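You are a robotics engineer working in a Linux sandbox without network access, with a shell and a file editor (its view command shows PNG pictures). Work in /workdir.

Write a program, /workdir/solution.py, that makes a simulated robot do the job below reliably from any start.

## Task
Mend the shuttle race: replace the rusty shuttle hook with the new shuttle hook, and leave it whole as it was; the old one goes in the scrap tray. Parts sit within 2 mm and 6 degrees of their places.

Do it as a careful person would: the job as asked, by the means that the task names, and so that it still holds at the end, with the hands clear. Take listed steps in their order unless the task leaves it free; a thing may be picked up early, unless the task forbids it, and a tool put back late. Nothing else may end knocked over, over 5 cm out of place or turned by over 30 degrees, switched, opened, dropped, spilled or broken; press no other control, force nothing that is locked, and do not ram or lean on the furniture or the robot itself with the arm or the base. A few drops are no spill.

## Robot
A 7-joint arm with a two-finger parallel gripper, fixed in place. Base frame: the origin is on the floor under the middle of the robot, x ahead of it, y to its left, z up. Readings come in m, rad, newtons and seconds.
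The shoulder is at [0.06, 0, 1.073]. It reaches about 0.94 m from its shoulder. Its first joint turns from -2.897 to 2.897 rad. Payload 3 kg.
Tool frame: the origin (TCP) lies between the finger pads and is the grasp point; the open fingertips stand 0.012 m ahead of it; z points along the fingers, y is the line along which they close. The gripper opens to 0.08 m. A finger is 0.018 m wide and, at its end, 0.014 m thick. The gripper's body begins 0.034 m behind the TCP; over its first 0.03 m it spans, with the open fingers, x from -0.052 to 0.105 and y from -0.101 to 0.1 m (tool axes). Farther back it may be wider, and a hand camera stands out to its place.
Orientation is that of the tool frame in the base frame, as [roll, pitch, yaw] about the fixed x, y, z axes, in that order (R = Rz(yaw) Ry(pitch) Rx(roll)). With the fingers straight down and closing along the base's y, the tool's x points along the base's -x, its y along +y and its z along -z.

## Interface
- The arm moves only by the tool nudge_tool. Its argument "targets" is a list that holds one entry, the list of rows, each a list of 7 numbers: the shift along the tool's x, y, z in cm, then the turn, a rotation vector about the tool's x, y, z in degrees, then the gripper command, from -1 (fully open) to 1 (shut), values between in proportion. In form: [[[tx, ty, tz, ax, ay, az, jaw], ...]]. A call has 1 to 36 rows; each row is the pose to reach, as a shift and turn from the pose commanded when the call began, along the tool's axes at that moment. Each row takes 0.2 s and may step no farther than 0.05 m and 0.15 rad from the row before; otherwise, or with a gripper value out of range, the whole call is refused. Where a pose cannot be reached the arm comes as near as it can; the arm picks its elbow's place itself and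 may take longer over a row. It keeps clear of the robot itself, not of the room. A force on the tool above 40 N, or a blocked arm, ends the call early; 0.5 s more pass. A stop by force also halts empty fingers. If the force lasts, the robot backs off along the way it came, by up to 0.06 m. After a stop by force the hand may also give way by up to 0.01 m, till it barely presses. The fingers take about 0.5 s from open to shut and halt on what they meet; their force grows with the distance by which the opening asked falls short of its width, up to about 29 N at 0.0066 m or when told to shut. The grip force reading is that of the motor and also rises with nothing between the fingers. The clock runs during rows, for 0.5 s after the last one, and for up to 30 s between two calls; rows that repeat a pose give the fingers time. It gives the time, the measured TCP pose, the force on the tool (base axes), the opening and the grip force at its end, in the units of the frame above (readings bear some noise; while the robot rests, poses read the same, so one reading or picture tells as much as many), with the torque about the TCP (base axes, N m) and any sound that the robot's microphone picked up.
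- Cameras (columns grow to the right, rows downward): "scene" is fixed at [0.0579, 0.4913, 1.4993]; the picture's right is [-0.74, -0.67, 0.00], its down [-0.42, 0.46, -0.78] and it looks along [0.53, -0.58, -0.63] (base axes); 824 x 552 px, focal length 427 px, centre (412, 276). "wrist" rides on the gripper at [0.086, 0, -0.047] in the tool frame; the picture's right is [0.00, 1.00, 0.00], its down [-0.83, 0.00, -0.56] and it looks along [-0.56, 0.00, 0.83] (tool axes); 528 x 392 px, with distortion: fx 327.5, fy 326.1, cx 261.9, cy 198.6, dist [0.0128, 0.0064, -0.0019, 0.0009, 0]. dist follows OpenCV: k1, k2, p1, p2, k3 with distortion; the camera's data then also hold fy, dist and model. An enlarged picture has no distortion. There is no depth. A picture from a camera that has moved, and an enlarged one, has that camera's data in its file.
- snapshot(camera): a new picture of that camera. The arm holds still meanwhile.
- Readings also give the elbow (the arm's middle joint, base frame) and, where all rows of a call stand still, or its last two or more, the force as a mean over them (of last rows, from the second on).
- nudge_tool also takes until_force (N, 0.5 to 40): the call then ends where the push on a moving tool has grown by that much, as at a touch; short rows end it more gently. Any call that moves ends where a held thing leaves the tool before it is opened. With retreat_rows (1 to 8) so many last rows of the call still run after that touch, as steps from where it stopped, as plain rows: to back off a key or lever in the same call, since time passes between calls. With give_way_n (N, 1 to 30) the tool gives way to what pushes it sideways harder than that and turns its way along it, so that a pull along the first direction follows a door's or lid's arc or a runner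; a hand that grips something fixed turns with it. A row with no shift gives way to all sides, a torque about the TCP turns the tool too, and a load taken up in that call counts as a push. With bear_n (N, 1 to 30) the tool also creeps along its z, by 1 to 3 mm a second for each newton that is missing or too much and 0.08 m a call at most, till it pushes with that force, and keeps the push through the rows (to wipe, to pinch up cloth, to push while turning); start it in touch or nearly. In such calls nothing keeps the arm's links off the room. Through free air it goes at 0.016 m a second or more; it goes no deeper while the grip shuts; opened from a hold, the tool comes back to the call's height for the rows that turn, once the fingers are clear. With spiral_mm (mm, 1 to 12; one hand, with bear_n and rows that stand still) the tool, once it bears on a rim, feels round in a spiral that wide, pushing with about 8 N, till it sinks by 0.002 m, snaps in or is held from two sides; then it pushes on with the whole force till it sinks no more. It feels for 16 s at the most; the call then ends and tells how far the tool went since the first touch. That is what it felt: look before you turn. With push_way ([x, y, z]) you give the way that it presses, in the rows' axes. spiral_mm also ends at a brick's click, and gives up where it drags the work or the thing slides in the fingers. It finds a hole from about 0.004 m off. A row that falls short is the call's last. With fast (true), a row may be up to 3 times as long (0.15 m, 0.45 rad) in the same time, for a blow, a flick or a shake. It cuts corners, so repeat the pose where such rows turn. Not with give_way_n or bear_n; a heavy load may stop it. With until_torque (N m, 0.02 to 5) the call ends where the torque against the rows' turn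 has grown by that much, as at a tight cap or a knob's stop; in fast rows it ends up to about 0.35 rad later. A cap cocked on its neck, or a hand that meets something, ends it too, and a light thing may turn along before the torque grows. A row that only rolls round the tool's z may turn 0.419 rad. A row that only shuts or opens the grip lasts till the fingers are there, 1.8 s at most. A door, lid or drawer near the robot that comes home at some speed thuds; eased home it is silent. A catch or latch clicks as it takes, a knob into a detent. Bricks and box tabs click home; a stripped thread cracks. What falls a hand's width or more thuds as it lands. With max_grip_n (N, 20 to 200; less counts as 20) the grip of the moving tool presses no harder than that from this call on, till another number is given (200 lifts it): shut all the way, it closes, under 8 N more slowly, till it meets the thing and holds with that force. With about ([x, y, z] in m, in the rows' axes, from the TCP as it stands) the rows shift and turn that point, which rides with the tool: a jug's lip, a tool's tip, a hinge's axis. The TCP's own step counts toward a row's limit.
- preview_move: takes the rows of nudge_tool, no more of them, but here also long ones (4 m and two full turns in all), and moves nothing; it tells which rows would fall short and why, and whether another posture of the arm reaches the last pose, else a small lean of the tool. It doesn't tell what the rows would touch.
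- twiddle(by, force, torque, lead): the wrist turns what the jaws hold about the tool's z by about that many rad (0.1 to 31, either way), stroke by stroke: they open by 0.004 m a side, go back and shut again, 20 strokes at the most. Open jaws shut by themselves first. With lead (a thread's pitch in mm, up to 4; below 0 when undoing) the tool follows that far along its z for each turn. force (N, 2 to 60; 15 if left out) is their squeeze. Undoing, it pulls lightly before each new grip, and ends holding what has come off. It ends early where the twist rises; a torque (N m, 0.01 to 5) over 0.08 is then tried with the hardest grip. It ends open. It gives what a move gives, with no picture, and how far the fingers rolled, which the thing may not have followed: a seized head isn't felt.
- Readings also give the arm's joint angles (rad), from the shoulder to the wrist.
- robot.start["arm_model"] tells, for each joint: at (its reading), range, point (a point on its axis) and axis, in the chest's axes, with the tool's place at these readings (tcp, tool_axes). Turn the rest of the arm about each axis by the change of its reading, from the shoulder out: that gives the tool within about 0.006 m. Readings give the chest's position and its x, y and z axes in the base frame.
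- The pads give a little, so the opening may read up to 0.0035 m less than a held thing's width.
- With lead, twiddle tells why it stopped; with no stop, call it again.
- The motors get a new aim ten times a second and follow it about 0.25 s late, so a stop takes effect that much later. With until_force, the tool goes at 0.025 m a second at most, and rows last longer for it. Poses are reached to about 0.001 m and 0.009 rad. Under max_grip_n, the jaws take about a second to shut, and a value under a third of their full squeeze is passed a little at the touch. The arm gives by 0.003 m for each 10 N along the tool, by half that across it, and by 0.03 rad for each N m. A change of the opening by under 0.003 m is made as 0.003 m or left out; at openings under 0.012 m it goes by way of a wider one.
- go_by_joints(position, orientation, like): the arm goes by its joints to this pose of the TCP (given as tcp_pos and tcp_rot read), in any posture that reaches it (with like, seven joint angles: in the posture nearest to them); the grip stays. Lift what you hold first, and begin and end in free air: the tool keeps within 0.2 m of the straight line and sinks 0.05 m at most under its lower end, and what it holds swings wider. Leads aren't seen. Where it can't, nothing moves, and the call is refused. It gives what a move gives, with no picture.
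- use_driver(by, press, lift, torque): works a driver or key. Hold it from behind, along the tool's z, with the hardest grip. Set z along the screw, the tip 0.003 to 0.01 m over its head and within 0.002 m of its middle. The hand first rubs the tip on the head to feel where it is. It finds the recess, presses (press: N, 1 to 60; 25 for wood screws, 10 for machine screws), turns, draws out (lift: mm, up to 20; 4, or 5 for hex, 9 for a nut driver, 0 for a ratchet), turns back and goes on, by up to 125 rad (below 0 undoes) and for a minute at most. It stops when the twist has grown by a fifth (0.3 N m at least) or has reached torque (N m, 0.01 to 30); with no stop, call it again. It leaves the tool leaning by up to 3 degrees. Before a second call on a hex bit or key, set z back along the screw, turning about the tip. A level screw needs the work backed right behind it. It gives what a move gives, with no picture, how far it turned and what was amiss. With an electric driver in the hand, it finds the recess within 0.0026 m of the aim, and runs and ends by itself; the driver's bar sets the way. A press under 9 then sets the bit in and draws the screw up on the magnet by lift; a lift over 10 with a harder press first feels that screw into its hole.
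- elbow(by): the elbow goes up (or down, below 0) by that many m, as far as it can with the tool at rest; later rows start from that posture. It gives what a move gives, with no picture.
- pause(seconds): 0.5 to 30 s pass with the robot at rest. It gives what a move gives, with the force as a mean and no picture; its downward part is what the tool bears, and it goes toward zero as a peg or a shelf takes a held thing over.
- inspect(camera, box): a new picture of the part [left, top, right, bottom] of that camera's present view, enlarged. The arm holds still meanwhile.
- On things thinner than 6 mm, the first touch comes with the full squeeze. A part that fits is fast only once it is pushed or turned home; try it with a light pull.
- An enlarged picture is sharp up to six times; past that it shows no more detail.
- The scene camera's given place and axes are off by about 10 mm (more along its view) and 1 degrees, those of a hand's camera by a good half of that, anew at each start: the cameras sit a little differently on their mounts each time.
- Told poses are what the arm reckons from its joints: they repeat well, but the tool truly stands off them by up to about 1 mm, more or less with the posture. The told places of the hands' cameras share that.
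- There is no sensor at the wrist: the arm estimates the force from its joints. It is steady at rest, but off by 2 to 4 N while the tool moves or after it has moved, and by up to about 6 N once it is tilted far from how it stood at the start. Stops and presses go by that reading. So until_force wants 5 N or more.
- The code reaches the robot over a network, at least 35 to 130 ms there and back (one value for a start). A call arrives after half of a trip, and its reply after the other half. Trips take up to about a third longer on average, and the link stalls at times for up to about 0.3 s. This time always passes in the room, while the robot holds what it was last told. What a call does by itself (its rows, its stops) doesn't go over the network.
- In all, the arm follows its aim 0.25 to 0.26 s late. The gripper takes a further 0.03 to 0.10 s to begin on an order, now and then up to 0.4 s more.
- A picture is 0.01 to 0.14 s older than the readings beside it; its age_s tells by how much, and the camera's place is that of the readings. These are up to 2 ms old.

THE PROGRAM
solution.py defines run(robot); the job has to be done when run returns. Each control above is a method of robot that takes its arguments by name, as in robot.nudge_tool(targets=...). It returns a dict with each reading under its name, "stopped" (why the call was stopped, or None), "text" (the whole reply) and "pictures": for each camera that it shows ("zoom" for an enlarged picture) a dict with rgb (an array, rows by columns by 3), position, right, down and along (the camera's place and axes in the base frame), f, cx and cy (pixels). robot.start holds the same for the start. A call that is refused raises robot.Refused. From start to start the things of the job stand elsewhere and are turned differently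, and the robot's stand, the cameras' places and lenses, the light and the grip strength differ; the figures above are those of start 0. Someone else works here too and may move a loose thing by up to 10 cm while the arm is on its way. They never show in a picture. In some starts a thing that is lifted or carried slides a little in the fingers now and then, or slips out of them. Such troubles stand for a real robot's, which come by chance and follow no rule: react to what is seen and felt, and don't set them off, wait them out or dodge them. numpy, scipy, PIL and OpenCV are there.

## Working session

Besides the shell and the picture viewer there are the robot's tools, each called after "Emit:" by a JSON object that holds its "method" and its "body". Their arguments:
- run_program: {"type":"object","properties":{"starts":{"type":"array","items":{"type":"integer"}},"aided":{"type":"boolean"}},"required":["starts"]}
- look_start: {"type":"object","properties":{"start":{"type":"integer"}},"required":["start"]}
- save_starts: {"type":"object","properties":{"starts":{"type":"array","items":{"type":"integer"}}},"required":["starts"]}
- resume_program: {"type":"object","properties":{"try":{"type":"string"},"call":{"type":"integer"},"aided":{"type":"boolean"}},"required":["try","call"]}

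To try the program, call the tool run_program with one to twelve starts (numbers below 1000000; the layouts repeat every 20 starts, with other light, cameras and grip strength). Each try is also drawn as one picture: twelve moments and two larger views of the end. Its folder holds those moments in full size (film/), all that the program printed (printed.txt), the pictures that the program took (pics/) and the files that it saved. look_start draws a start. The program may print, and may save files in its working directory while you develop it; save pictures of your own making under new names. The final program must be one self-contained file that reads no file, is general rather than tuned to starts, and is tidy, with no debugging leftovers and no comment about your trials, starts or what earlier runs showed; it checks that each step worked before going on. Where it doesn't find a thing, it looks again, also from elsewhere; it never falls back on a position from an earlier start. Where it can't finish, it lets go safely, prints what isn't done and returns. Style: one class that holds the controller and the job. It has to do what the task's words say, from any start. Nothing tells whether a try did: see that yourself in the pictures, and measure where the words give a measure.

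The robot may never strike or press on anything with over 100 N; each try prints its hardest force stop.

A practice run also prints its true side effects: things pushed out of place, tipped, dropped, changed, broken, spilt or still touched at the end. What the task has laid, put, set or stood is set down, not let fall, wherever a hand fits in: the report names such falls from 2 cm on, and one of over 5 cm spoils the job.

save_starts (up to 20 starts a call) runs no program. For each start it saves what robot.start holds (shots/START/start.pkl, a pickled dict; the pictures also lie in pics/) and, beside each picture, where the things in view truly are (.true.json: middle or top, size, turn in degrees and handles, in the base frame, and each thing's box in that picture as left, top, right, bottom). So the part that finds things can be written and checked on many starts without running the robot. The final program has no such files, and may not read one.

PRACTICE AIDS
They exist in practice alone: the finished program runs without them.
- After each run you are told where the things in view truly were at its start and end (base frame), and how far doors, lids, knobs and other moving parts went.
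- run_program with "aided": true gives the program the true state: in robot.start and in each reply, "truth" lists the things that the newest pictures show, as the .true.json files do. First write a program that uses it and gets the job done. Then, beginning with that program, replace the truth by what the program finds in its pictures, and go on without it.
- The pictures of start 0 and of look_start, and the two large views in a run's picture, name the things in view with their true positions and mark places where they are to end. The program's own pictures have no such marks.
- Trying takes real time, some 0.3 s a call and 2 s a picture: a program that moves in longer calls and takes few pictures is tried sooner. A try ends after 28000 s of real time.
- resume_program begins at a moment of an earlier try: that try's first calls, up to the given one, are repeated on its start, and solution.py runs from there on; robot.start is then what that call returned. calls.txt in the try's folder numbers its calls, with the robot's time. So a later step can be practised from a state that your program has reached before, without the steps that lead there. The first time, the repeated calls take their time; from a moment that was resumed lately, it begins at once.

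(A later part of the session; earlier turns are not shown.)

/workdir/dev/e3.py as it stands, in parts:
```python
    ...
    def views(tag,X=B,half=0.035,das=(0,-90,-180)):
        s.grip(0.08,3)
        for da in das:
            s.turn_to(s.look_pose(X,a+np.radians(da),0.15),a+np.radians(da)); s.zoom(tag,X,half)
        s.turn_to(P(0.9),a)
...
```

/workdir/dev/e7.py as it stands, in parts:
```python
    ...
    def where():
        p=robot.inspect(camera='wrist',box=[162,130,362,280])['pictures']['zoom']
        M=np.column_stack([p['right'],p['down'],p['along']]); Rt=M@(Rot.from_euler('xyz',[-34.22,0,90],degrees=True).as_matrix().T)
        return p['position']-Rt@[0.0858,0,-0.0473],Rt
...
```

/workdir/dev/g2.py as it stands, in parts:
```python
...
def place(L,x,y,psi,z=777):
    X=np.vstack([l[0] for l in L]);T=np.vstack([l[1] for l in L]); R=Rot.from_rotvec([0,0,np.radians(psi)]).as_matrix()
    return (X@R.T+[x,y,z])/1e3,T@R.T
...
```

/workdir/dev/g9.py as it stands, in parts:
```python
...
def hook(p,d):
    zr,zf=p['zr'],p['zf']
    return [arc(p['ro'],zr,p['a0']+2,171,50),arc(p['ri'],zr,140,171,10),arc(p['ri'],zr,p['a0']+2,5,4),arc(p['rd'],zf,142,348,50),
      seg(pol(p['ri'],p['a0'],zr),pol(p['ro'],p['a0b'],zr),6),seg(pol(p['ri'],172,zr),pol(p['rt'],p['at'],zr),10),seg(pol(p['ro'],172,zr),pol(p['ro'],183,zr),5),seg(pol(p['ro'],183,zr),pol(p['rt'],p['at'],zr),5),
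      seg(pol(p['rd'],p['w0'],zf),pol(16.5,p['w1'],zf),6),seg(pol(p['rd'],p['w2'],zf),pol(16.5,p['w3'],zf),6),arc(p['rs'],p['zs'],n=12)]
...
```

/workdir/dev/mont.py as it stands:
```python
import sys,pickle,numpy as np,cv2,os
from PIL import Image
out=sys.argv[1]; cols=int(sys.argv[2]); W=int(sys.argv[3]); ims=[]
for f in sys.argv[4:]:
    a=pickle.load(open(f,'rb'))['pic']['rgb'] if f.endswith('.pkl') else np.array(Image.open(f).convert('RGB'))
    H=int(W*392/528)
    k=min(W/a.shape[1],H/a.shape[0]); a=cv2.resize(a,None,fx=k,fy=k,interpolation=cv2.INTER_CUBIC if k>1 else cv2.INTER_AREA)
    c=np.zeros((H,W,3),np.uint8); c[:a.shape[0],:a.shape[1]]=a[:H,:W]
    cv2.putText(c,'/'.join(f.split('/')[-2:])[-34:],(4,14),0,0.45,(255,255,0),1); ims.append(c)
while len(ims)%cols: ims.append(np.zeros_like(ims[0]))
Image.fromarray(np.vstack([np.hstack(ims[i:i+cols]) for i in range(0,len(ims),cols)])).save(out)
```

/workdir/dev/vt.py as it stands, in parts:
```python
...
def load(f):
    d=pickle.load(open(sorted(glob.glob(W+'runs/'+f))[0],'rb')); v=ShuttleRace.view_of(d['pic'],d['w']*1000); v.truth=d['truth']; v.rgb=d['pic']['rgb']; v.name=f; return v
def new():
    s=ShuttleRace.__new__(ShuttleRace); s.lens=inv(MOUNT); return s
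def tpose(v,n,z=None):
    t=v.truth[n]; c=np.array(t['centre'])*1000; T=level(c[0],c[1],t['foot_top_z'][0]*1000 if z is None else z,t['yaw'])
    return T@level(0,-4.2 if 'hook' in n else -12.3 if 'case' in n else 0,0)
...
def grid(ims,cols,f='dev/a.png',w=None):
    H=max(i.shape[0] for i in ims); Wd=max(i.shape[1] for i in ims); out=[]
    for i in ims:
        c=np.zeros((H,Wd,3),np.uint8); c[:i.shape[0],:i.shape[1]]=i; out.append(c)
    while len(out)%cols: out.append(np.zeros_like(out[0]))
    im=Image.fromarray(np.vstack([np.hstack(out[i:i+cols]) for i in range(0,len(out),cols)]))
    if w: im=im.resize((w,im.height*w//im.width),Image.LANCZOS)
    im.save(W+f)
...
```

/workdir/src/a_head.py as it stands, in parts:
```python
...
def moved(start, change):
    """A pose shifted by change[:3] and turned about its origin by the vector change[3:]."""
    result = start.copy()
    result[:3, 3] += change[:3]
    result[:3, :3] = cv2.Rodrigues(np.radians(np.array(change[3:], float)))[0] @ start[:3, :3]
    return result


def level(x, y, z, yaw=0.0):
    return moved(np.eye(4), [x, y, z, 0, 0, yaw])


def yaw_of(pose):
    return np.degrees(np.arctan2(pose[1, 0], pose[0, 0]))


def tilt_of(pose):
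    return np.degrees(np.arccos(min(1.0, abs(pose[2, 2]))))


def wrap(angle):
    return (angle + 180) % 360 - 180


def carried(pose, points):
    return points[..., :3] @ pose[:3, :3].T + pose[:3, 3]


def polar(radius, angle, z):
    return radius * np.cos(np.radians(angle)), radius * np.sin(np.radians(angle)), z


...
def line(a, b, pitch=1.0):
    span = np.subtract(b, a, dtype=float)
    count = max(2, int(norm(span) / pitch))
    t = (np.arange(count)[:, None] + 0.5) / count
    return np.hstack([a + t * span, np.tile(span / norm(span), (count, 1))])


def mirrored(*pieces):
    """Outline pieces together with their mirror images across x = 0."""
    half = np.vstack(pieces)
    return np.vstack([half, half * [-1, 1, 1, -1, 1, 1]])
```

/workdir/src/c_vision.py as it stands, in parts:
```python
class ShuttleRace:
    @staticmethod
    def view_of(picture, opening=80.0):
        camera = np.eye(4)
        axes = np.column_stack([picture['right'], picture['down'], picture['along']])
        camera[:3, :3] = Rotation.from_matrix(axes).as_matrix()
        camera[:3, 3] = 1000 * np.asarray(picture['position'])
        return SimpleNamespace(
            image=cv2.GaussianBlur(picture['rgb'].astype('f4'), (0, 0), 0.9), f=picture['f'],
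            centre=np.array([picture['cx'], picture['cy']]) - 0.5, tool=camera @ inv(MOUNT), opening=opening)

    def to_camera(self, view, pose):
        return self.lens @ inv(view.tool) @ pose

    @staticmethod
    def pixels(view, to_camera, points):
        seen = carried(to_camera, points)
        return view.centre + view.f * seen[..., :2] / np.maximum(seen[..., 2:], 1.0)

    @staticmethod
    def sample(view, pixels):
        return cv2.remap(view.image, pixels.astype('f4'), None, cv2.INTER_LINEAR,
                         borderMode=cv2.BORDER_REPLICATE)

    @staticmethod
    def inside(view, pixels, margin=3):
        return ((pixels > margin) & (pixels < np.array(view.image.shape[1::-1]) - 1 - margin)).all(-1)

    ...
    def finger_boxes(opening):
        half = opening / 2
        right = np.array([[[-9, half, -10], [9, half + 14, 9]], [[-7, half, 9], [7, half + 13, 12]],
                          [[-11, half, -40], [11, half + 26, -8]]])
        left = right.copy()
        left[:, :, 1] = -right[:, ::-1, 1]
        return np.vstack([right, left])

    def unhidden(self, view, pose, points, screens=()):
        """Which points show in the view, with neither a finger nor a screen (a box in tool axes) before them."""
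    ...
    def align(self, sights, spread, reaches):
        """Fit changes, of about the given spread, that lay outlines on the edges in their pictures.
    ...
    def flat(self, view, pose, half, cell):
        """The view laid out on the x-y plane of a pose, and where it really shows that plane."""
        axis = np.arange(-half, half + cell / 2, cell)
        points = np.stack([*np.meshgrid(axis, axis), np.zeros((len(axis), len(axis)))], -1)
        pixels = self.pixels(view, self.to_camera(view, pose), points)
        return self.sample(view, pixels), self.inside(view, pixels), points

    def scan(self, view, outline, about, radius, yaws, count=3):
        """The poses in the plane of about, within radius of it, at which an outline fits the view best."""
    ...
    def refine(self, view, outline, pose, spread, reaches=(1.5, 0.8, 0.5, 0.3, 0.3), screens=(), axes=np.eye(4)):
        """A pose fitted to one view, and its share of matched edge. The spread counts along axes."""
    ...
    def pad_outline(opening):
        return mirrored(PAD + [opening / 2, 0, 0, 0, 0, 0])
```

View /workdir/dev/a.png

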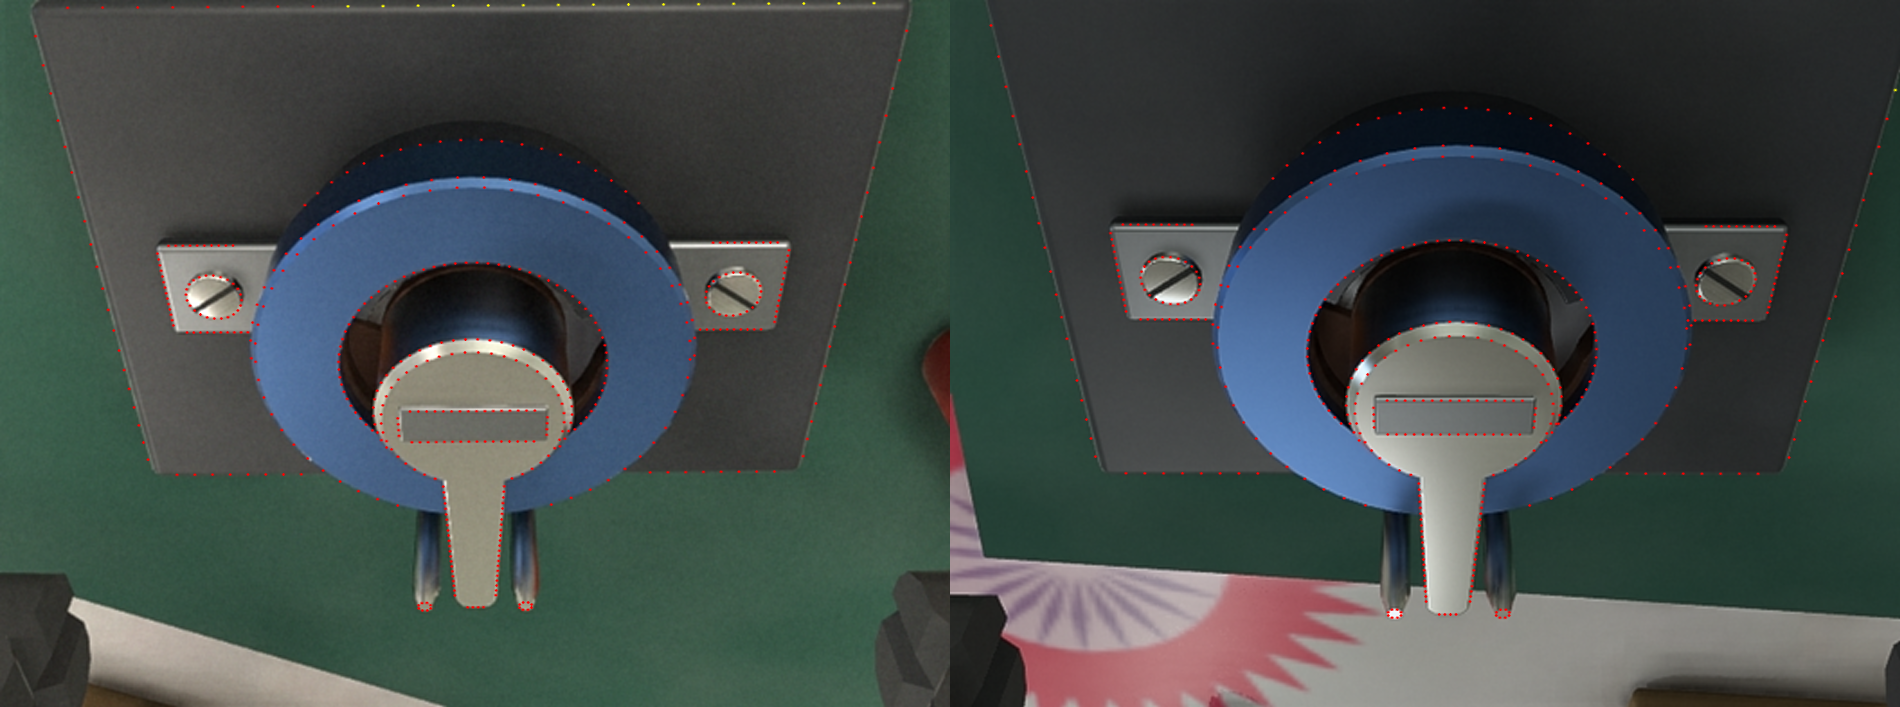

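```bash
cd /workdir; cat > src/b_shapes.py <<'EOF'
PLATE = mirrored(line((54.7, -40, 23.5), (54.7, 40, 23.5), 4), line((28, 41.7, 23.5), (52, 41.7, 23.5), 4),
                 line((0, -41.7, 23.5), (52, -41.7, 23.5), 4))
BLOCK = np.vstack([PLATE, mirrored(
    line((44.3, -7, 26.6), (44.3, 7, 26.6)), line((33, 7.85, 26.6), (43, 7.85, 26.6)),
    line((33, -7.85, 26.6), (43, -7.85, 26.6)), arc(3.9, 28.3, at=(37, 0), pitch=1), arc(0.9, 55.3, at=(7, 33.4)))])
CUP = arc(21.7, 41)
RING = np.vstack([arc(28, 10, pitch=3), arc(28.8, 9, pitch=3), arc(17.35, 10)])
BOBBIN = np.vstack([arc(10.2, 12, pitch=1), arc(2.9, 12, pitch=0.7)])
CASE = np.vstack([arc(11.2, 15.1, 112, 428), arc(12.25, 14, 112, 428), mirrored(
    line((3.95, 11.5, 14.7), (2.85, 35, 14.7)), line((0, 37.2, 14.7), (1.5, 37.2, 14.7)),
    line((9, -2, 15.9), (9, 2, 15.9)), line((0, 2.6, 15.9), (8, 2.6, 15.9)), line((0, -2.6, 15.9), (8, -2.6, 15.9)))])
HOOK = np.vstack([arc(20.8, 5, -10, 183), arc(16.55, 5, -10, 171, pitch=3), arc(12.35, 2.8, 142, 348, pitch=1),
                  line(polar(16.55, -12, 5), polar(20.8, -12, 5), 0.5),
                  line(polar(16.55, 172, 5), polar(20.9, 193, 5), 0.7),
                  line(polar(12.35, -6.4, 2.8), polar(16.5, -11.6, 2.8), 0.7),
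                  line(polar(12.35, 134, 2.8), polar(16.5, 139, 2.8), 0.7), arc(1.1, 15)])
TRAY = mirrored(line((42.5, -30, 19), (42.5, 30, 19), 3), line((0, 37.5, 19), (35, 37.5, 19), 3),
                line((0, -37.5, 19), (35, -37.5, 19), 3), line((39.5, -30, 19), (39.5, 30, 19), 3),
                line((0, 34.5, 19), (35, 34.5, 19), 3), line((0, -34.5, 19), (35, -34.5, 19), 3))

MOUNT = np.eye(4)
MOUNT[:3, :3] = Rotation.from_euler('xyz', [-34.2, 0, 90], degrees=True).as_matrix()
MOUNT[:3, 3] = 85.6, -0.2, -47.3
PAD = np.vstack([line((9.4, -4.4, 0), (9.4, 7.6, 0), 0.5), line((2, -6, 0), (7, -6, 0)),
                 line((2, 9.35, 0), (12, 9.35, 0))])
PAD_FACE = np.array([[0, 0, 1, 9], [1, 0, 0, 0], [0, 1, 0, 0], [0, 0, 0, 1.0]])


EOF
cat > src/d_map.py <<'EOF'

    def tall_things(self, views, table):
        """Points of whatever stands more than 30 mm over the table, by stereo between the views."""
        first = views[0]
        rows, columns = np.indices(first.image.shape[:2])
        to_base = inv(self.to_camera(first, np.eye(4)))
        pixels = np.dstack([columns, rows])
        rays = np.dstack([(pixels - first.centre) / first.f, np.ones(rows.shape)]) @ to_base[:3, :3].T
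        eye = to_base[:3, 3]
        details = [SimpleNamespace(image=view.image - cv2.GaussianBlur(view.image, (0, 0), 4)) for view in views]
        heights = np.array([-1e5, -1000, 0, 300, 500, 600, 660, 700, *(table + np.arange(-50, 200, 6.0))])
        costs = []
        for z in heights:
            points = eye + rays * ((z - eye[2]) / np.minimum(rays[..., 2:], -0.05))
            cost = 0
            for view, detail in zip(views[1:], details[1:]):
                there = self.pixels(view, self.to_camera(view, np.eye(4)), points)
                gap = abs(self.sample(detail, there) - details[0].image).mean(-1)
                cost = cost + cv2.blur(np.where(self.inside(view, there), gap, 4).astype('f4'), (7, 7))
            costs.append(cost / (len(views) - 1))
        costs = np.array(costs)
        z, best, low = heights[costs.argmin(0)], costs.min(0), costs[heights < table + 20].min(0)
        sure = (z > table + 30) & (low > 2.2 * best + 1)
        sure &= abs(z - cv2.medianBlur(z.astype('f4'), 5)) < 7
        sure = cv2.morphologyEx(sure.astype('u1'), cv2.MORPH_OPEN, np.ones((3, 3), 'u1')) > 0
        points = (eye + rays * ((z - eye[2]) / np.minimum(rays[..., 2], -0.05))[..., None])[sure]
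        cells, counts = np.unique(np.rint(points / 6), axis=0, return_counts=True)
        return 6 * cells[counts >= 4]

    @staticmethod
    def is_green(colours):
        hue, saturation, value = np.moveaxis(cv2.cvtColor(colours / np.float32(255), cv2.COLOR_RGB2HSV), -1, 0)
        return (hue > 104) & (hue < 184) & (saturation > 0.2) & (value < 0.6)
EOF
cat > dev/t4.py <<'EOF'
from vt import *
cal=pickle.load(open('cal17b.pkl','rb')); ims=[]
for st in range(10):
    s=new(); V=[load(f'017_start{st}/'+k+'*') for k in ('v001','v002','v003')]
    s.lens,b=cal[st]
    t0=time.time(); P=s.tall_things(V,777); t1=time.time()-t0
    c=carried(V[2].tool,np.array([-60.,0,0])); plane=level(c[0],c[1],777,yaw_of(V[0].tool))
    im,sh,pts=s.flat(V[0],plane,300,1.5); g=s.is_green(im)&sh
    im=(im*sh[...,None]*0.6).astype('u1'); im[g]=(0,110,0)
    for q in carried(inv(plane),P):
        u=np.rint((q[:2]+300)/1.5).astype(int); h=np.clip((q[2]-30)/120,0,1); cv2.circle(im,tuple(int(k) for k in u),2,(int(255*h),int(255*(1-h)),255),-1)
    res=[]
    for n,o,z,yaws in (('race ring',RING,34,[0]),('new shuttle hook',HOOK,0,range(0,360,8)),('scrap tray',TRAY,0,range(0,180,4)),('race block',BLOCK,0,range(0,180,3)),('bobbin case',CASE,38,range(0,360,6))):
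        t0=time.time()
        cand=[s.refine(V[0],o,p,[3,3,.01,.01,.01,5],(3,2,1)) for p in s.scan(V[0],o,plane@level(0,0,z),200,list(yaws),4)]
        g=tpose(V[0],n,777+z) if n in V[0].truth else plane
        res.append(n.split()[-1]+' '+' '.join(f'{m:.2f}'+(f'({norm(p[:2,3]-g[:2,3]):.0f},{wrap(yaw_of(p)-yaw_of(g)):.0f})' if norm(p[:2,3]-g[:2,3])<15 else '') for p,m in cand[:3])+f' {time.time()-t0:.1f}s')
    print(st,len(P),round(t1,1),' | '.join(res)); ims.append(im)
grid(ims,5,w=1920)
EOF
cd dev; python3 t4.py
```

```text
0 571 1.6 ring 0.82(1,143) 0.38(12,143) 0.34(13,143) 0.0s | hook 0.90(1,1) 0.56 0.40 0.4s | tray 0.82(3,-1) 0.63(11,-1) 0.43(12,3) 0.3s | block 0.69(1,-180) 0.30 0.27 0.5s | case 0.84(1,-1) 0.47 0.49 0.8s
1 676 1.5 ring 0.74(2,-151) 0.23 0.49(10,-151) 0.0s | hook 0.91(2,1) 0.46 0.41 0.4s | tray 0.82(1,-180) 0.69(12,180) 0.48(9,-90) 0.3s | block 0.72(2,0) 0.33 0.32 0.5s | case 0.85(2,-1) 0.50 0.56 0.8s
2 910 1.5 ring 0.80(1,169) 0.38(11,169) 0.35(11,169) 0.0s | hook 0.89(2,-1) 0.40 0.38 0.5s | tray 0.38 0.96(1,180) 0.38 0.3s | block 0.68(1,-180) 0.38 0.28 0.5s | case 0.83(1,-1) 0.55 0.46 0.8s
3 527 1.4 ring 0.74(4,-155) 0.41(8,-155) 0.52 0.0s | hook 0.90(3,-0) 0.41 0.38 0.4s | tray 0.90(2,-0) 0.59(12,0) 0.46(10,-90) 0.3s | block 0.60(4,0) 0.34 0.35 0.5s | case 0.84(5,-1) 0.48 0.52 0.8s
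4 548 1.4 ring 0.77(0,151) 0.39(12,151) 0.39(12,151) 0.0s | hook 0.91(1,0) 0.39 0.46 0.4s | tray 0.86(2,180) 0.66(9,180) 0.55(11,-90) 0.3s | block 0.56(0,-180) 0.28 0.24 0.5s | case 0.82(1,-1) 0.53 0.45 0.8s
5 735 1.5 ring 0.79(1,170) 0.38(12,170) 0.42(13,170) 0.0s | hook 0.91(1,-0) 0.54 0.42 0.4s | tray 0.95(1,180) 0.34 0.43 0.3s | block 0.64(1,180) 0.29 0.25 0.4s | case 0.85(1,-1) 0.51 0.33 0.8s
6 847 1.5 ring 0.81(1,174) 0.42(12,174) 0.40(12,174) 0.0s | hook 0.50 0.43 0.44 0.4s | tray 0.93(2,180) 0.52(8,179) 0.70(8,180) 0.3s | block 0.62(2,-180) 0.40(10,180) 0.35 0.5s | case 0.85(1,-1) 0.51 0.52 0.8s
7 526 1.5 ring 0.84(2,171) 0.25 0.44(10,171) 0.0s | hook 0.94(1,-0) 0.57 0.39 0.5s | tray 0.77(2,180) 0.61(12,180) 0.46(10,-90) 0.3s | block 0.64(1,180) 0.37 0.28 0.5s | case 0.88(3,-2) 0.55 0.48 0.8s
8 774 1.5 ring 0.82(2,179) 0.44(10,179) 0.24 0.0s | hook 0.92(2,-0) 0.57 0.45 0.4s | tray 0.94(1,-180) 0.76(12,-179) 0.42 0.3s | block 0.64(2,-180) 0.32 0.36 0.5s | case 0.89(2,-0) 0.57 0.48 0.8s
9 614 1.5 ring 0.75(2,150) 0.42(10,150) 0.39(11,150) 0.0s | hook 0.91(1,-0) 0.36 0.42 0.5s | tray 0.87(0,-180) 0.66(11,-180) 0.58(10,-90) 0.3s | block 0.54(2,-180) 0.28 0.33 0.5s | case 0.84(2,-1) 0.53 0.32 0.8s
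```

View /workdir/dev/a.png

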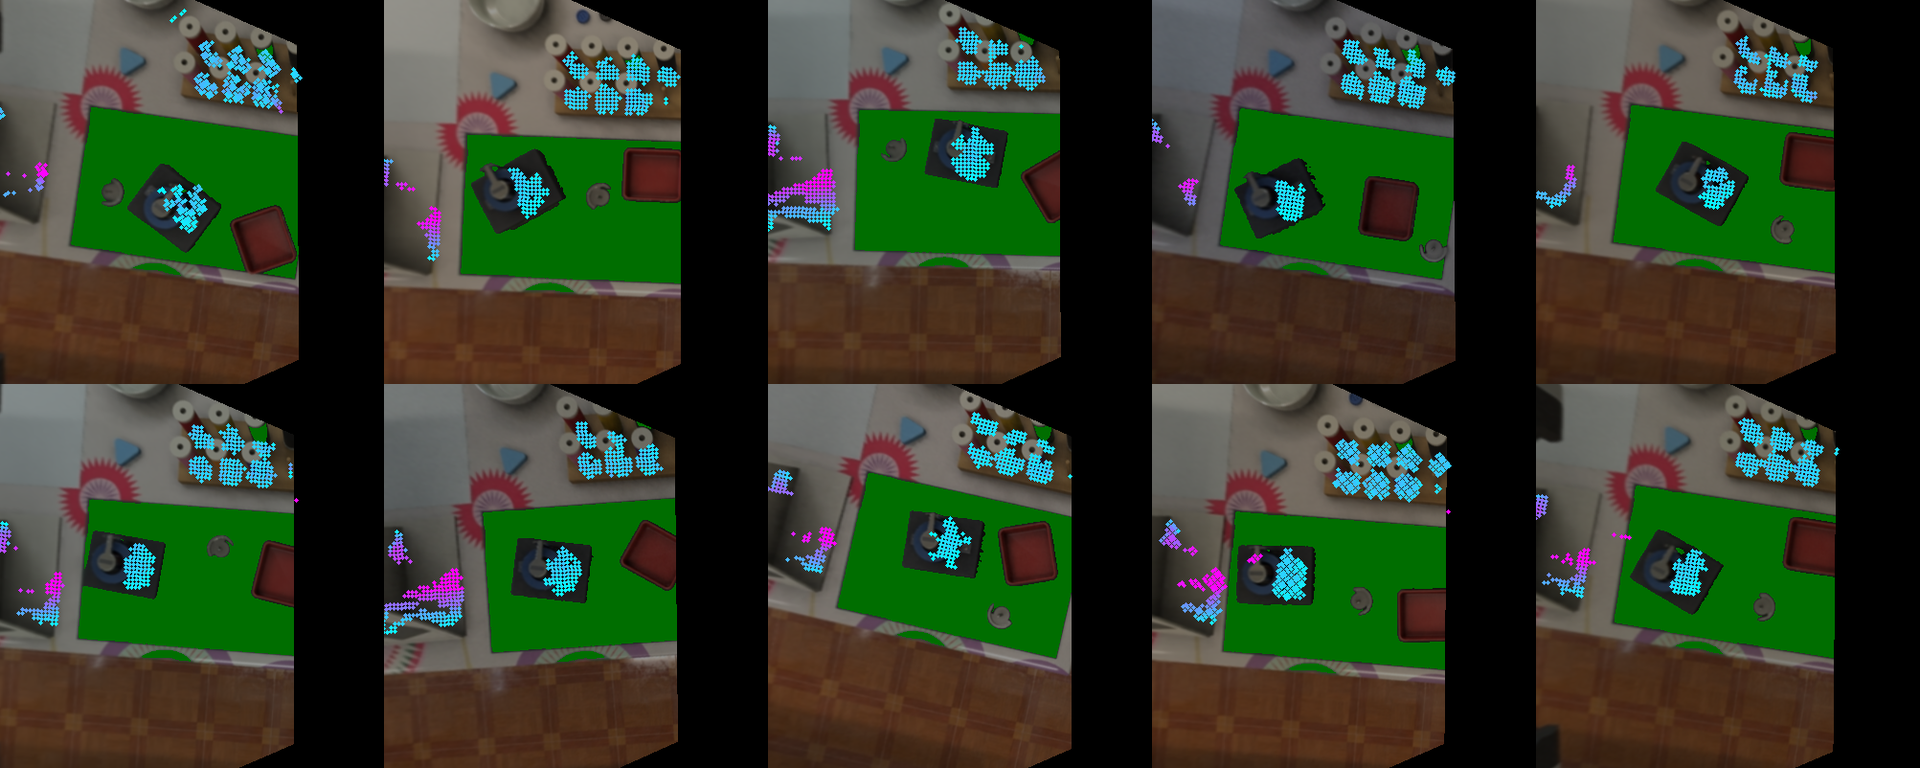

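```bash
cd /workdir/dev; python3 - <<'EOF'
import json,glob,numpy as np
np.set_printoptions(precision=0,suppress=True)
names=set()
for st in range(20):
    T={}
    for f in glob.glob(f'../shots/{st}/pics/*.true.json'):
        j=json.load(open(f)); 
        for t in (j if isinstance(j,list) else j['things']): T[t['name']]=t
    names|=set(T)
print(names)
EOF
tail -5 ../runs/017_start8/printed.txt | cut -c1-300; ls ../runs/017_start8/film | head -20
```

```text
{'thread spool', 'race ring', 'bobbin case', 'race scrap', 'lid', 'rusty shuttle hook', 'new shuttle hook', 'spool rack', 'small jar', 'button', 'race block', 'scrap tray'}
  File "solution.py", line 91, in run
    if off[2]>0.1: p=p-0.05*u
                     ~^~~~~~~
ValueError: operands could not be broadcast together with shapes (3,) (2,) 
00_0s.png
01_0s.png
02_5s.png
03_5s.png
04_5s.png
05_12s.png
06_12s.png
07_17s.png
08_17s.png
09_17s.png
10_18s.png
11_18s.png
```

View /workdir/runs/017_start8/film.png

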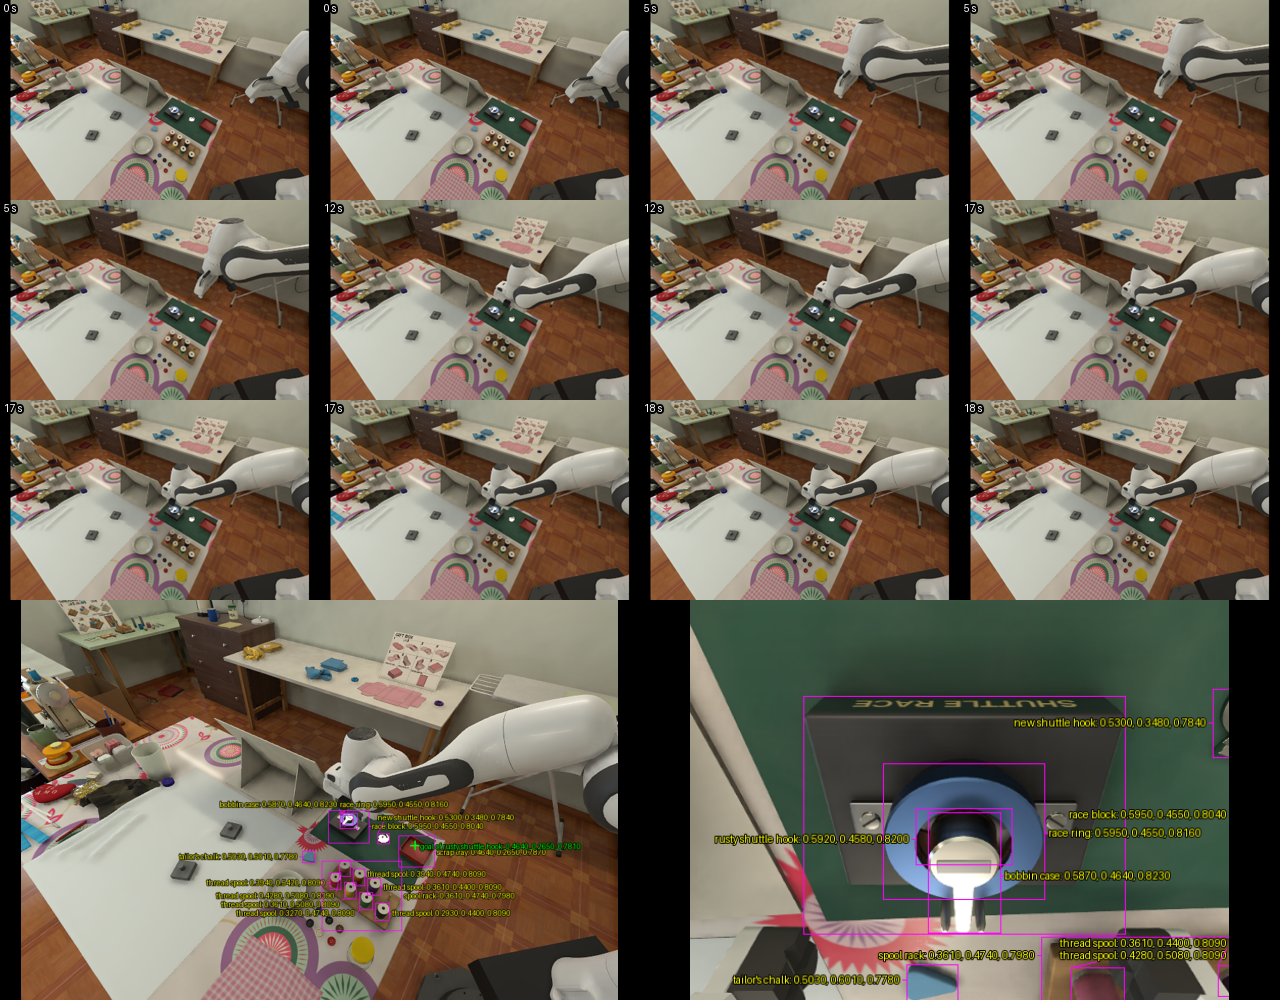

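```bash
cd /workdir/dev; grep -h "^move" ../runs/017_start8/printed.txt | tail -4 | cut -c1-220; python3 mont.py a.png 3 640 ../runs/017_start8/v00{1,2,3}* ../runs/017_start5/v00{1,3}* ../runs/017_start2/v003*
```

```text
move [0.526 0.396 1.   ] err mm [-0.  -0.3  0.5] deg [-0.06  0.07  0.3 ] F [-1.9, 1.0, 2.2] w 0.08 q [ 0.56  0.26  0.15  1.92 -0.05  0.97 -1.56] 
move [0.526 0.396 0.92 ] err mm [-0.4  1.   0.2] deg [0.35 0.03 0.01] F [-1.8, -1.2, 2.6] w 0.08 q [ 0.61  0.37  0.1   1.98 -0.04  0.79 -1.55] 
move [0.595 0.455 0.905] err mm [0.6 0.1 0.2] deg [-0.05  0.23  0.01] F [-1.4, 0.2, 1.9] w 0.08 q [ 0.62  0.65  0.1   1.55 -0.07  0.94 -1.54] 
move [0.595 0.455 0.87 ] err mm [ 0.1  0.2 -0.2] deg [-0.08 -0.34  0.01] F [-1.2, 0.1, 1.7] w 0.08 q [ 0.63  0.7   0.09  1.57 -0.09  0.87 -1.53] 
```

View /workdir/dev/a.png

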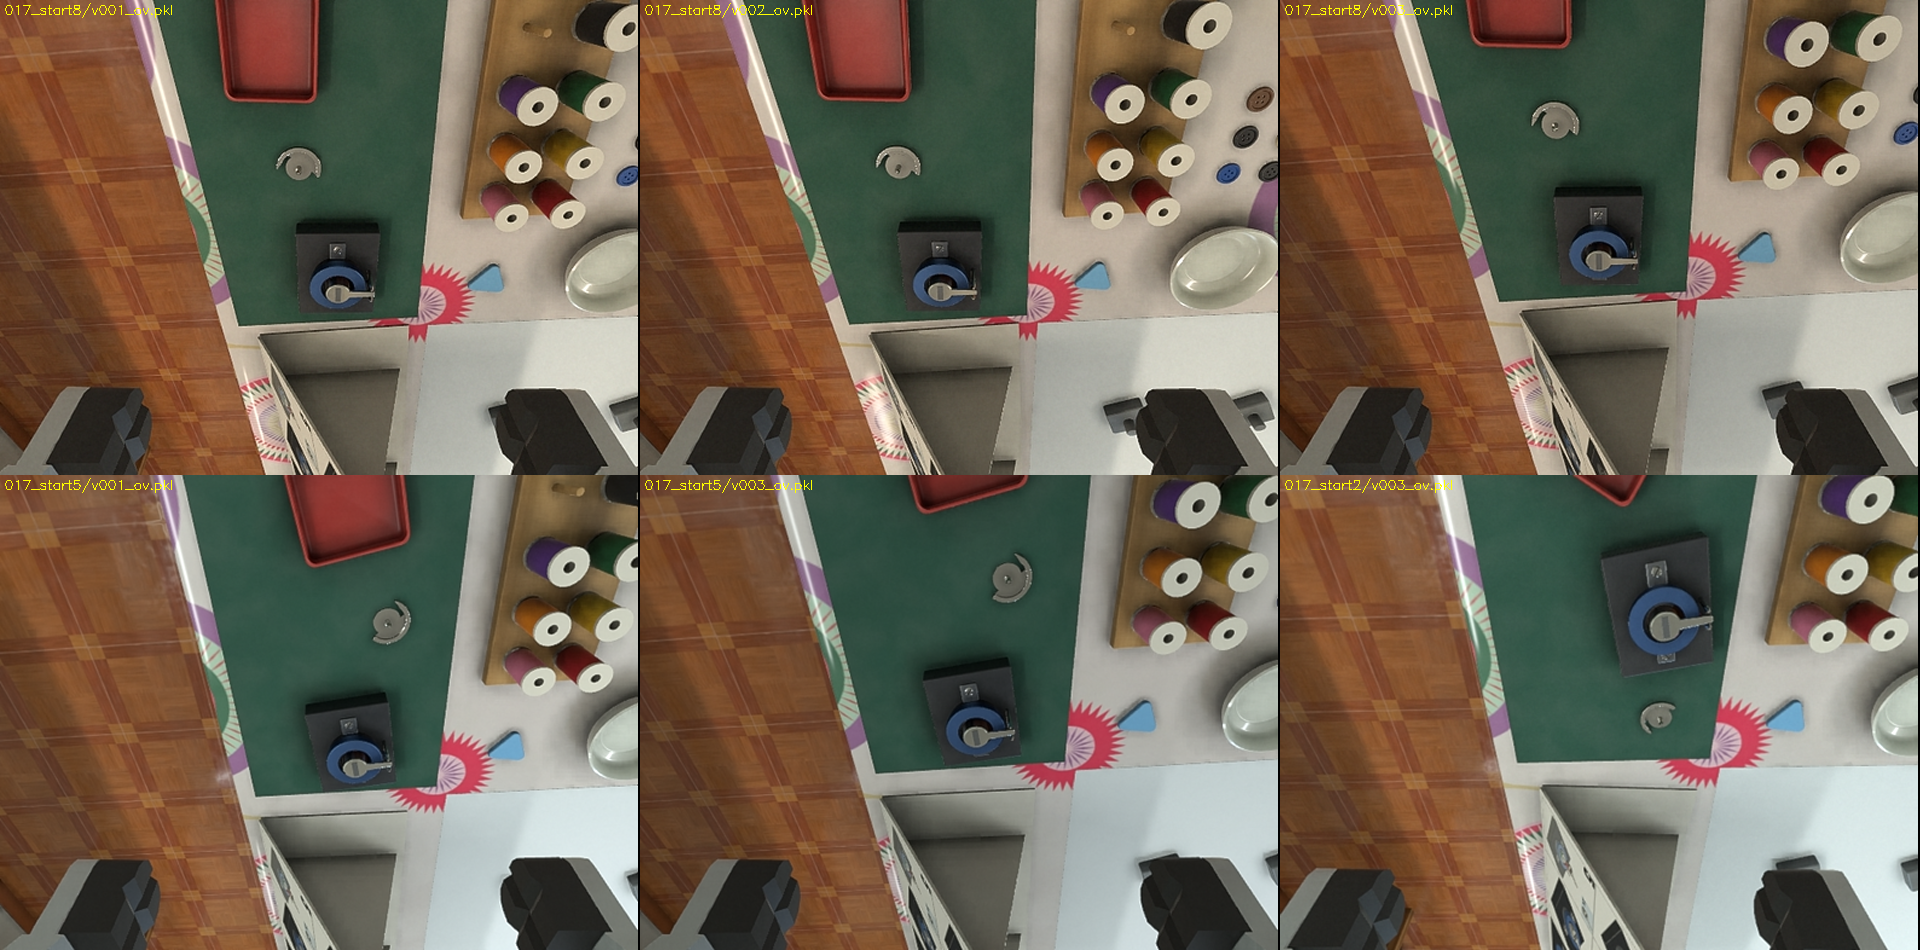

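```bash
cd /workdir; df -h . | tail -1; cat runs/017_start0/pics/021_zoom.json; echo; cat >> src/b_shapes.py <<'EOF'
FINGERS_DOWN = np.diag([1.0, -1, -1, 1])
SHOULDER = np.array([60, 0, 1073.0])
HAND_BOXES = np.array([[[-22, -101, -60], [22, 101, -34]], [[-32, -102, -110], [32, 102, -55]],
                       [[-52, -17, -110], [-22, 17, -37]], [[22, -16, -100], [105, 16, -34]],
                       [[-60, -60, -260], [60, 60, -110]]], float)
BENCH_HEIGHT = 780.0
CARRY_HEIGHT = 62.0
TRAY_FLOOR = 4.0
PLATE_TOP = 24.0

# seat: height in the race; rim: height at which the part lands when it misses the seat;
# grip: height of the TCP on the part; width and gape: finger opening on it and before taking it;
# turns: hand headings, from the part's -y, that meet a flat and miss the horn; foot: its lower edge.
PARTS = {
    'bobbin case': SimpleNamespace(
        outline=CASE, foot=arc(12.25, 0), round=False, seat=38, rim=51, grip=19, width=23.8, gape=40,
        turns=(12, -12, 36, -36, 168, -168, 144, -144)),
    'bobbin': SimpleNamespace(
        outline=BOBBIN, foot=arc(10.2, 0), round=True, seat=38, rim=51, grip=19, width=19.2, gape=36,
        turns=range(-162, 180, 36)),
    'race ring': SimpleNamespace(
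        outline=RING, foot=arc(28.8, 0, pitch=3), round=True, seat=34, rim=41, grip=13.5, width=56.8, gape=74,
        turns=range(-170, 180, 20)),
    'new hook': SimpleNamespace(
        outline=HOOK, foot=np.vstack([arc(12.35, 0, 150, 340), arc(20.8, 0, -10, 183)]), round=False, seat=36,
        rim=41, grip=19, width=3.6, gape=18, turns=range(-180, 180, 10)),
}
PARTS['rusty hook'] = PARTS['new hook']
THINGS = dict(PARTS, block=SimpleNamespace(outline=BLOCK, round=False),
              tray=SimpleNamespace(outline=TRAY, round=False))
STEPS = [('bobbin case', 'mat'), ('bobbin', 'mat'), ('race ring', 'mat'), ('rusty hook', 'tray'),
         ('new hook', 'race'), ('race ring', 'race'), ('bobbin', 'race'), ('bobbin case', 'race')]


EOF
python3 - <<'EOF'
s=open('/workdir/src/c_vision.py').read()
s=s.replace('''class ShuttleRace:
''','''class ShuttleRace:
    """The controller and the job. A step that goes wrong raises RuntimeError and is tried again."""

    def __init__(self, robot):
        self.robot = robot
        self.lens = inv(MOUNT)
        self.table = BENCH_HEIGHT
        self.at = {}
        self.seated = ['rusty hook', 'race ring', 'bobbin', 'bobbin case']
        self.held, self.grip = None, None
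        self.mat, self.free, self.tall = None, None, np.zeros((0, 3))
        self.jaw = -1.0
        self.read(robot.start)

    # Pictures

''')
open('/workdir/src/c_vision.py','w').write(s)
EOF
cat > src/e_arm.py <<'EOF'

    # Arm

    def read(self, reply):
        self.tool = np.eye(4)
        self.tool[:3, :3] = Rotation.from_euler('xyz', reply['tcp_rot']).as_matrix()
        self.tool[:3, 3] = 1000 * np.asarray(reply['tcp_pos'])
        self.opening = 1000 * reply['gripper_width']
        self.force = np.asarray(reply['force'])

    def nudge(self, changes, **limits):
        """Run rows, each a pose in the tool's present axes. Tells whether they ran to their end."""
        rows = [[*(change[:3, 3] / 10).tolist(),
                 *Rotation.from_matrix(change[:3, :3]).as_rotvec(degrees=True).tolist(), self.jaw]
                for change in changes]
        reply = self.robot.nudge_tool(targets=[rows], **limits)
        self.read(reply)
        if self.held and self.opening < PARTS[self.held].width / 2:
            name, self.held = self.held, None
            self.at[name] = self.tool @ self.grip
            raise RuntimeError(f'the {name} slipped out of the fingers')
        return not reply['stopped']

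    def fingers(self, opening):
        self.jaw = 1 - opening / 40
        if abs(self.opening - opening) > 2:
            self.nudge([np.eye(4)] * 2)

    @staticmethod
    def bearing(pose):
        return np.degrees(np.arctan2(pose[1, 3] - SHOULDER[1], pose[0, 3] - SHOULDER[0]))

    def stance(self, pose):
        """A tool pose as place, heading and lean; the heading is counted within the last joint's range."""
        lean = np.array([pose[1, 2], -pose[0, 2]])
        lean *= tilt_of(pose) / (norm(lean) + 1e-12)
        heading, bearing = yaw_of(moved(pose, [0, 0, 0, *-lean, 0])), self.bearing(pose)
        return np.array([*pose[:3, 3], bearing + 45 + (heading - bearing - 45) % 360, *lean])

    @staticmethod
    def pose_of(stance):
        return moved(level(*stance[:4]) @ FINGERS_DOWN, [0, 0, 0, *stance[4:], 0])

    def path(self, start, goal, step):
        a, b = self.stance(start), self.stance(goal)
        count = int(max(norm((b - a)[:3]) / step, norm((b - a)[3:]) / 6)) + 1
        return [self.pose_of(a + (b - a) * (k + 1) / count) for k in range(count)]

    def move(self, goal, step=25.0, feel=False):
        """A straight move; with feel it ends at the first touch. Tells whether it went all the way."""
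        path = self.path(self.tool, goal, step)
        limits = {'until_force': 6.0} if feel else {}
        return all(self.nudge([inv(self.tool) @ pose for pose in path[k:k + 24]], **limits)
                   for k in range(0, len(path), 24))

    def lower(self, depth, step=2.0):
        """Go straight down till something is touched. Tells whether the whole depth was free."""
        count = int(depth / step) + 1
        down = -self.tool[2, :3] * depth / count
        return self.nudge([level(*down * (k + 1)) for k in range(count)], until_force=6.0)

    @staticmethod
    def at_height(pose, z):
        return level(0, 0, z - pose[2, 3]) @ pose

    def over(self, pose):
        """The pose above a grasp from which it is looked at, and at which the hand travels."""
        return self.at_height(pose, max(pose[2, 3] + 45, self.table + 85))

    def travel(self, goal):
        """Rise, cross and come down to a goal; the hand turns over the mat's middle where that leaves more room."""
        clear = self.table + CARRY_HEIGHT + (self.tool[2, 3] - (self.tool @ self.grip)[2, 3] if self.held else 12)
        start, end = self.stance(self.tool), self.stance(goal)
        if norm((end - start)[:2]) < 4 and norm((end - start)[3:]) < 8:
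            routes = [[end]]
        else:
            low = max(clear, min(start[2], end[2]))
            leave, arrive = start.copy(), end.copy()
            leave[2], arrive[2] = max(start[2], low), max(end[2], low)
            routes = [[leave, arrive, end]]
            for share in (0.3, 0.6, 1.0):
                for near in (leave, arrive):
                    hub = near[:2] + share * (self.mat[:2, 3] - near[:2])
                    routes.append([leave, [*hub, *leave[2:]], [*hub, *arrive[2:]], arrive, end])
        plans = []
        for route in routes:
            stops = [self.tool] + [self.pose_of(np.array(stance)) for stance in route]
            legs = [(b, min(self.clearance(pose, self.tall) for pose in self.path(a, b, 15)))
                    for a, b in zip(stops, stops[1:]) if not np.allclose(a, b, atol=1e-3)]
            plans.append((sum(max(0, 15 - room) ** 2 + 4 for _, room in legs), legs))
        for stop, room in min(plans, key=lambda plan: plan[0])[1]:
            if not self.move(stop, 20 if self.held else 30, feel=room < 12):
                raise RuntimeError('the hand met something on its way')

    def look(self, pose=None, half=50.0):
        """A picture from the hand, enlarged to half mm round a pose. It also gives the tool's exact place."""
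        size = np.array([528, 392])
        box = np.array([0, 0, *size])
        if pose is not None:
            lens = self.robot.start['pictures']['wrist']
            x, y, z = self.to_camera(self, pose)[:3, 3]
            z = max(z, 30.0)
            extent = np.minimum(size * half * lens['f'] / z / size[1], size / 2)
            centre = np.clip([lens['cx'] + lens['f'] * x / z, lens['cy'] + lens['f'] * y / z], extent, size - extent)
            box = np.rint([*centre - extent, *centre + extent])
        reply = self.robot.inspect(camera='wrist', box=[int(side) for side in box])
        view = self.view_of(reply['pictures']['zoom'], self.opening)
        self.tool = view.tool
        return view

    # Room and reach

    def reach_margin(self, pose):
        """How far a tool pose lies within the reach of the arm and the range of its last joint."""
        wrist = pose[:3, 3] - 210.4 * pose[:3, 2] - SHOULDER
        along = wrist @ pose[:3, 2]
        stretch = np.hypot(along, norm(wrist - along * pose[:3, 2]) - 88)
        heading = self.stance(pose)[3] - self.bearing(pose)
        return min(719.4 - stretch, heading - 66, 384 - tilt_of(pose) * 0.7 - heading)

    def clearance(self, pose, points, opening=80.0, cap=15.0):
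        """The least distance from the hand at a pose to the points, up to cap; below 0 where they meet."""
        points = carried(inv(pose), points)
        points = points[(abs(points[:, :2]) < 105 + cap).all(1) & (points[:, 2] < 12 + cap)]
        if not len(points):
            return cap
        boxes = np.vstack([HAND_BOXES, self.finger_boxes(opening)])
        outside = np.maximum(boxes[:, None, 0] - points, points - boxes[:, None, 1])
        return min(cap, (norm(np.maximum(outside, 0), axis=-1) + np.minimum(outside.max(-1), 0)).min())

    def obstacles(self, name, on_race=False):
        """Points on all that stands about, but for the named part and, for work on the race, what is seated."""
        plate = np.array([(x, y, PLATE_TOP) for x in np.linspace(-55, 55, 12) for y in np.linspace(-42.5, 42.5, 10)])
        posts = mirrored(line((7, 33.4, 24), (7, 33.4, 57), 3))
        points = [self.tall] + [carried(self.at['block'], piece) for piece in (plate, posts, BLOCK[::3])]
        if not on_race:
            points.append(carried(self.at['block'], arc(25.5, 41, pitch=5)))
        for other, pose in self.at.items():
            if other not in (name, 'block') and not (on_race and other in self.seated):
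                points.append(carried(pose, THINGS[other].outline[::2]))
        return np.vstack(points)

    def seat(self, name):
        """Where a part belongs in the race: the bobbin goes on the hook's stud and the case over the bobbin."""
        pose = self.at['block'] @ level(0, 0, PARTS[name].seat)
        base = {'bobbin': 'new hook', 'bobbin case': 'bobbin'}.get(name)
        if base in self.seated:
            pose[:2, 3] = self.at[base][:2, 3]
        return pose

    def fitness(self, pose, name, points):
        """How well the hand fits at a pose: 0 with room all round, below -10 where it touches or can't reach."""
        return (min(self.clearance(pose, points, PARTS[name].gape), 10) - 10
                + 5 * min(self.reach_margin(pose) - 3, self.reach_margin(self.over(pose)) - 1, 0))

    def plan_grasp(self, name, place):
        """The tool pose that best takes a part and, if it is bound for the race, also sets it in."""
        part, pose = PARTS[name], self.at[name]
        here, there = self.obstacles(name, self.above_race(name)), self.obstacles(name, True)
        options = []
        for turn in part.turns:
            grip = level(0, 0, part.grip, turn - 90) @ FINGERS_DOWN
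            fit = self.fitness(pose @ grip, name, here)
            merit = fit - abs(self.stance(pose @ grip)[3] - self.stance(self.tool)[3]) / 150
            if place == 'race' or name in self.seated:
                merit += max(self.fitness(self.seat(name) @ grip, name, there), -12) / 1.5 - abs(turn) / 50
            options.append((merit, fit, pose @ grip))
        if max(self.reach_margin(option[2]) for option in options) < 2:
            return self.plan_stretch(name, here)
        return max(options, key=lambda option: option[0])[2]

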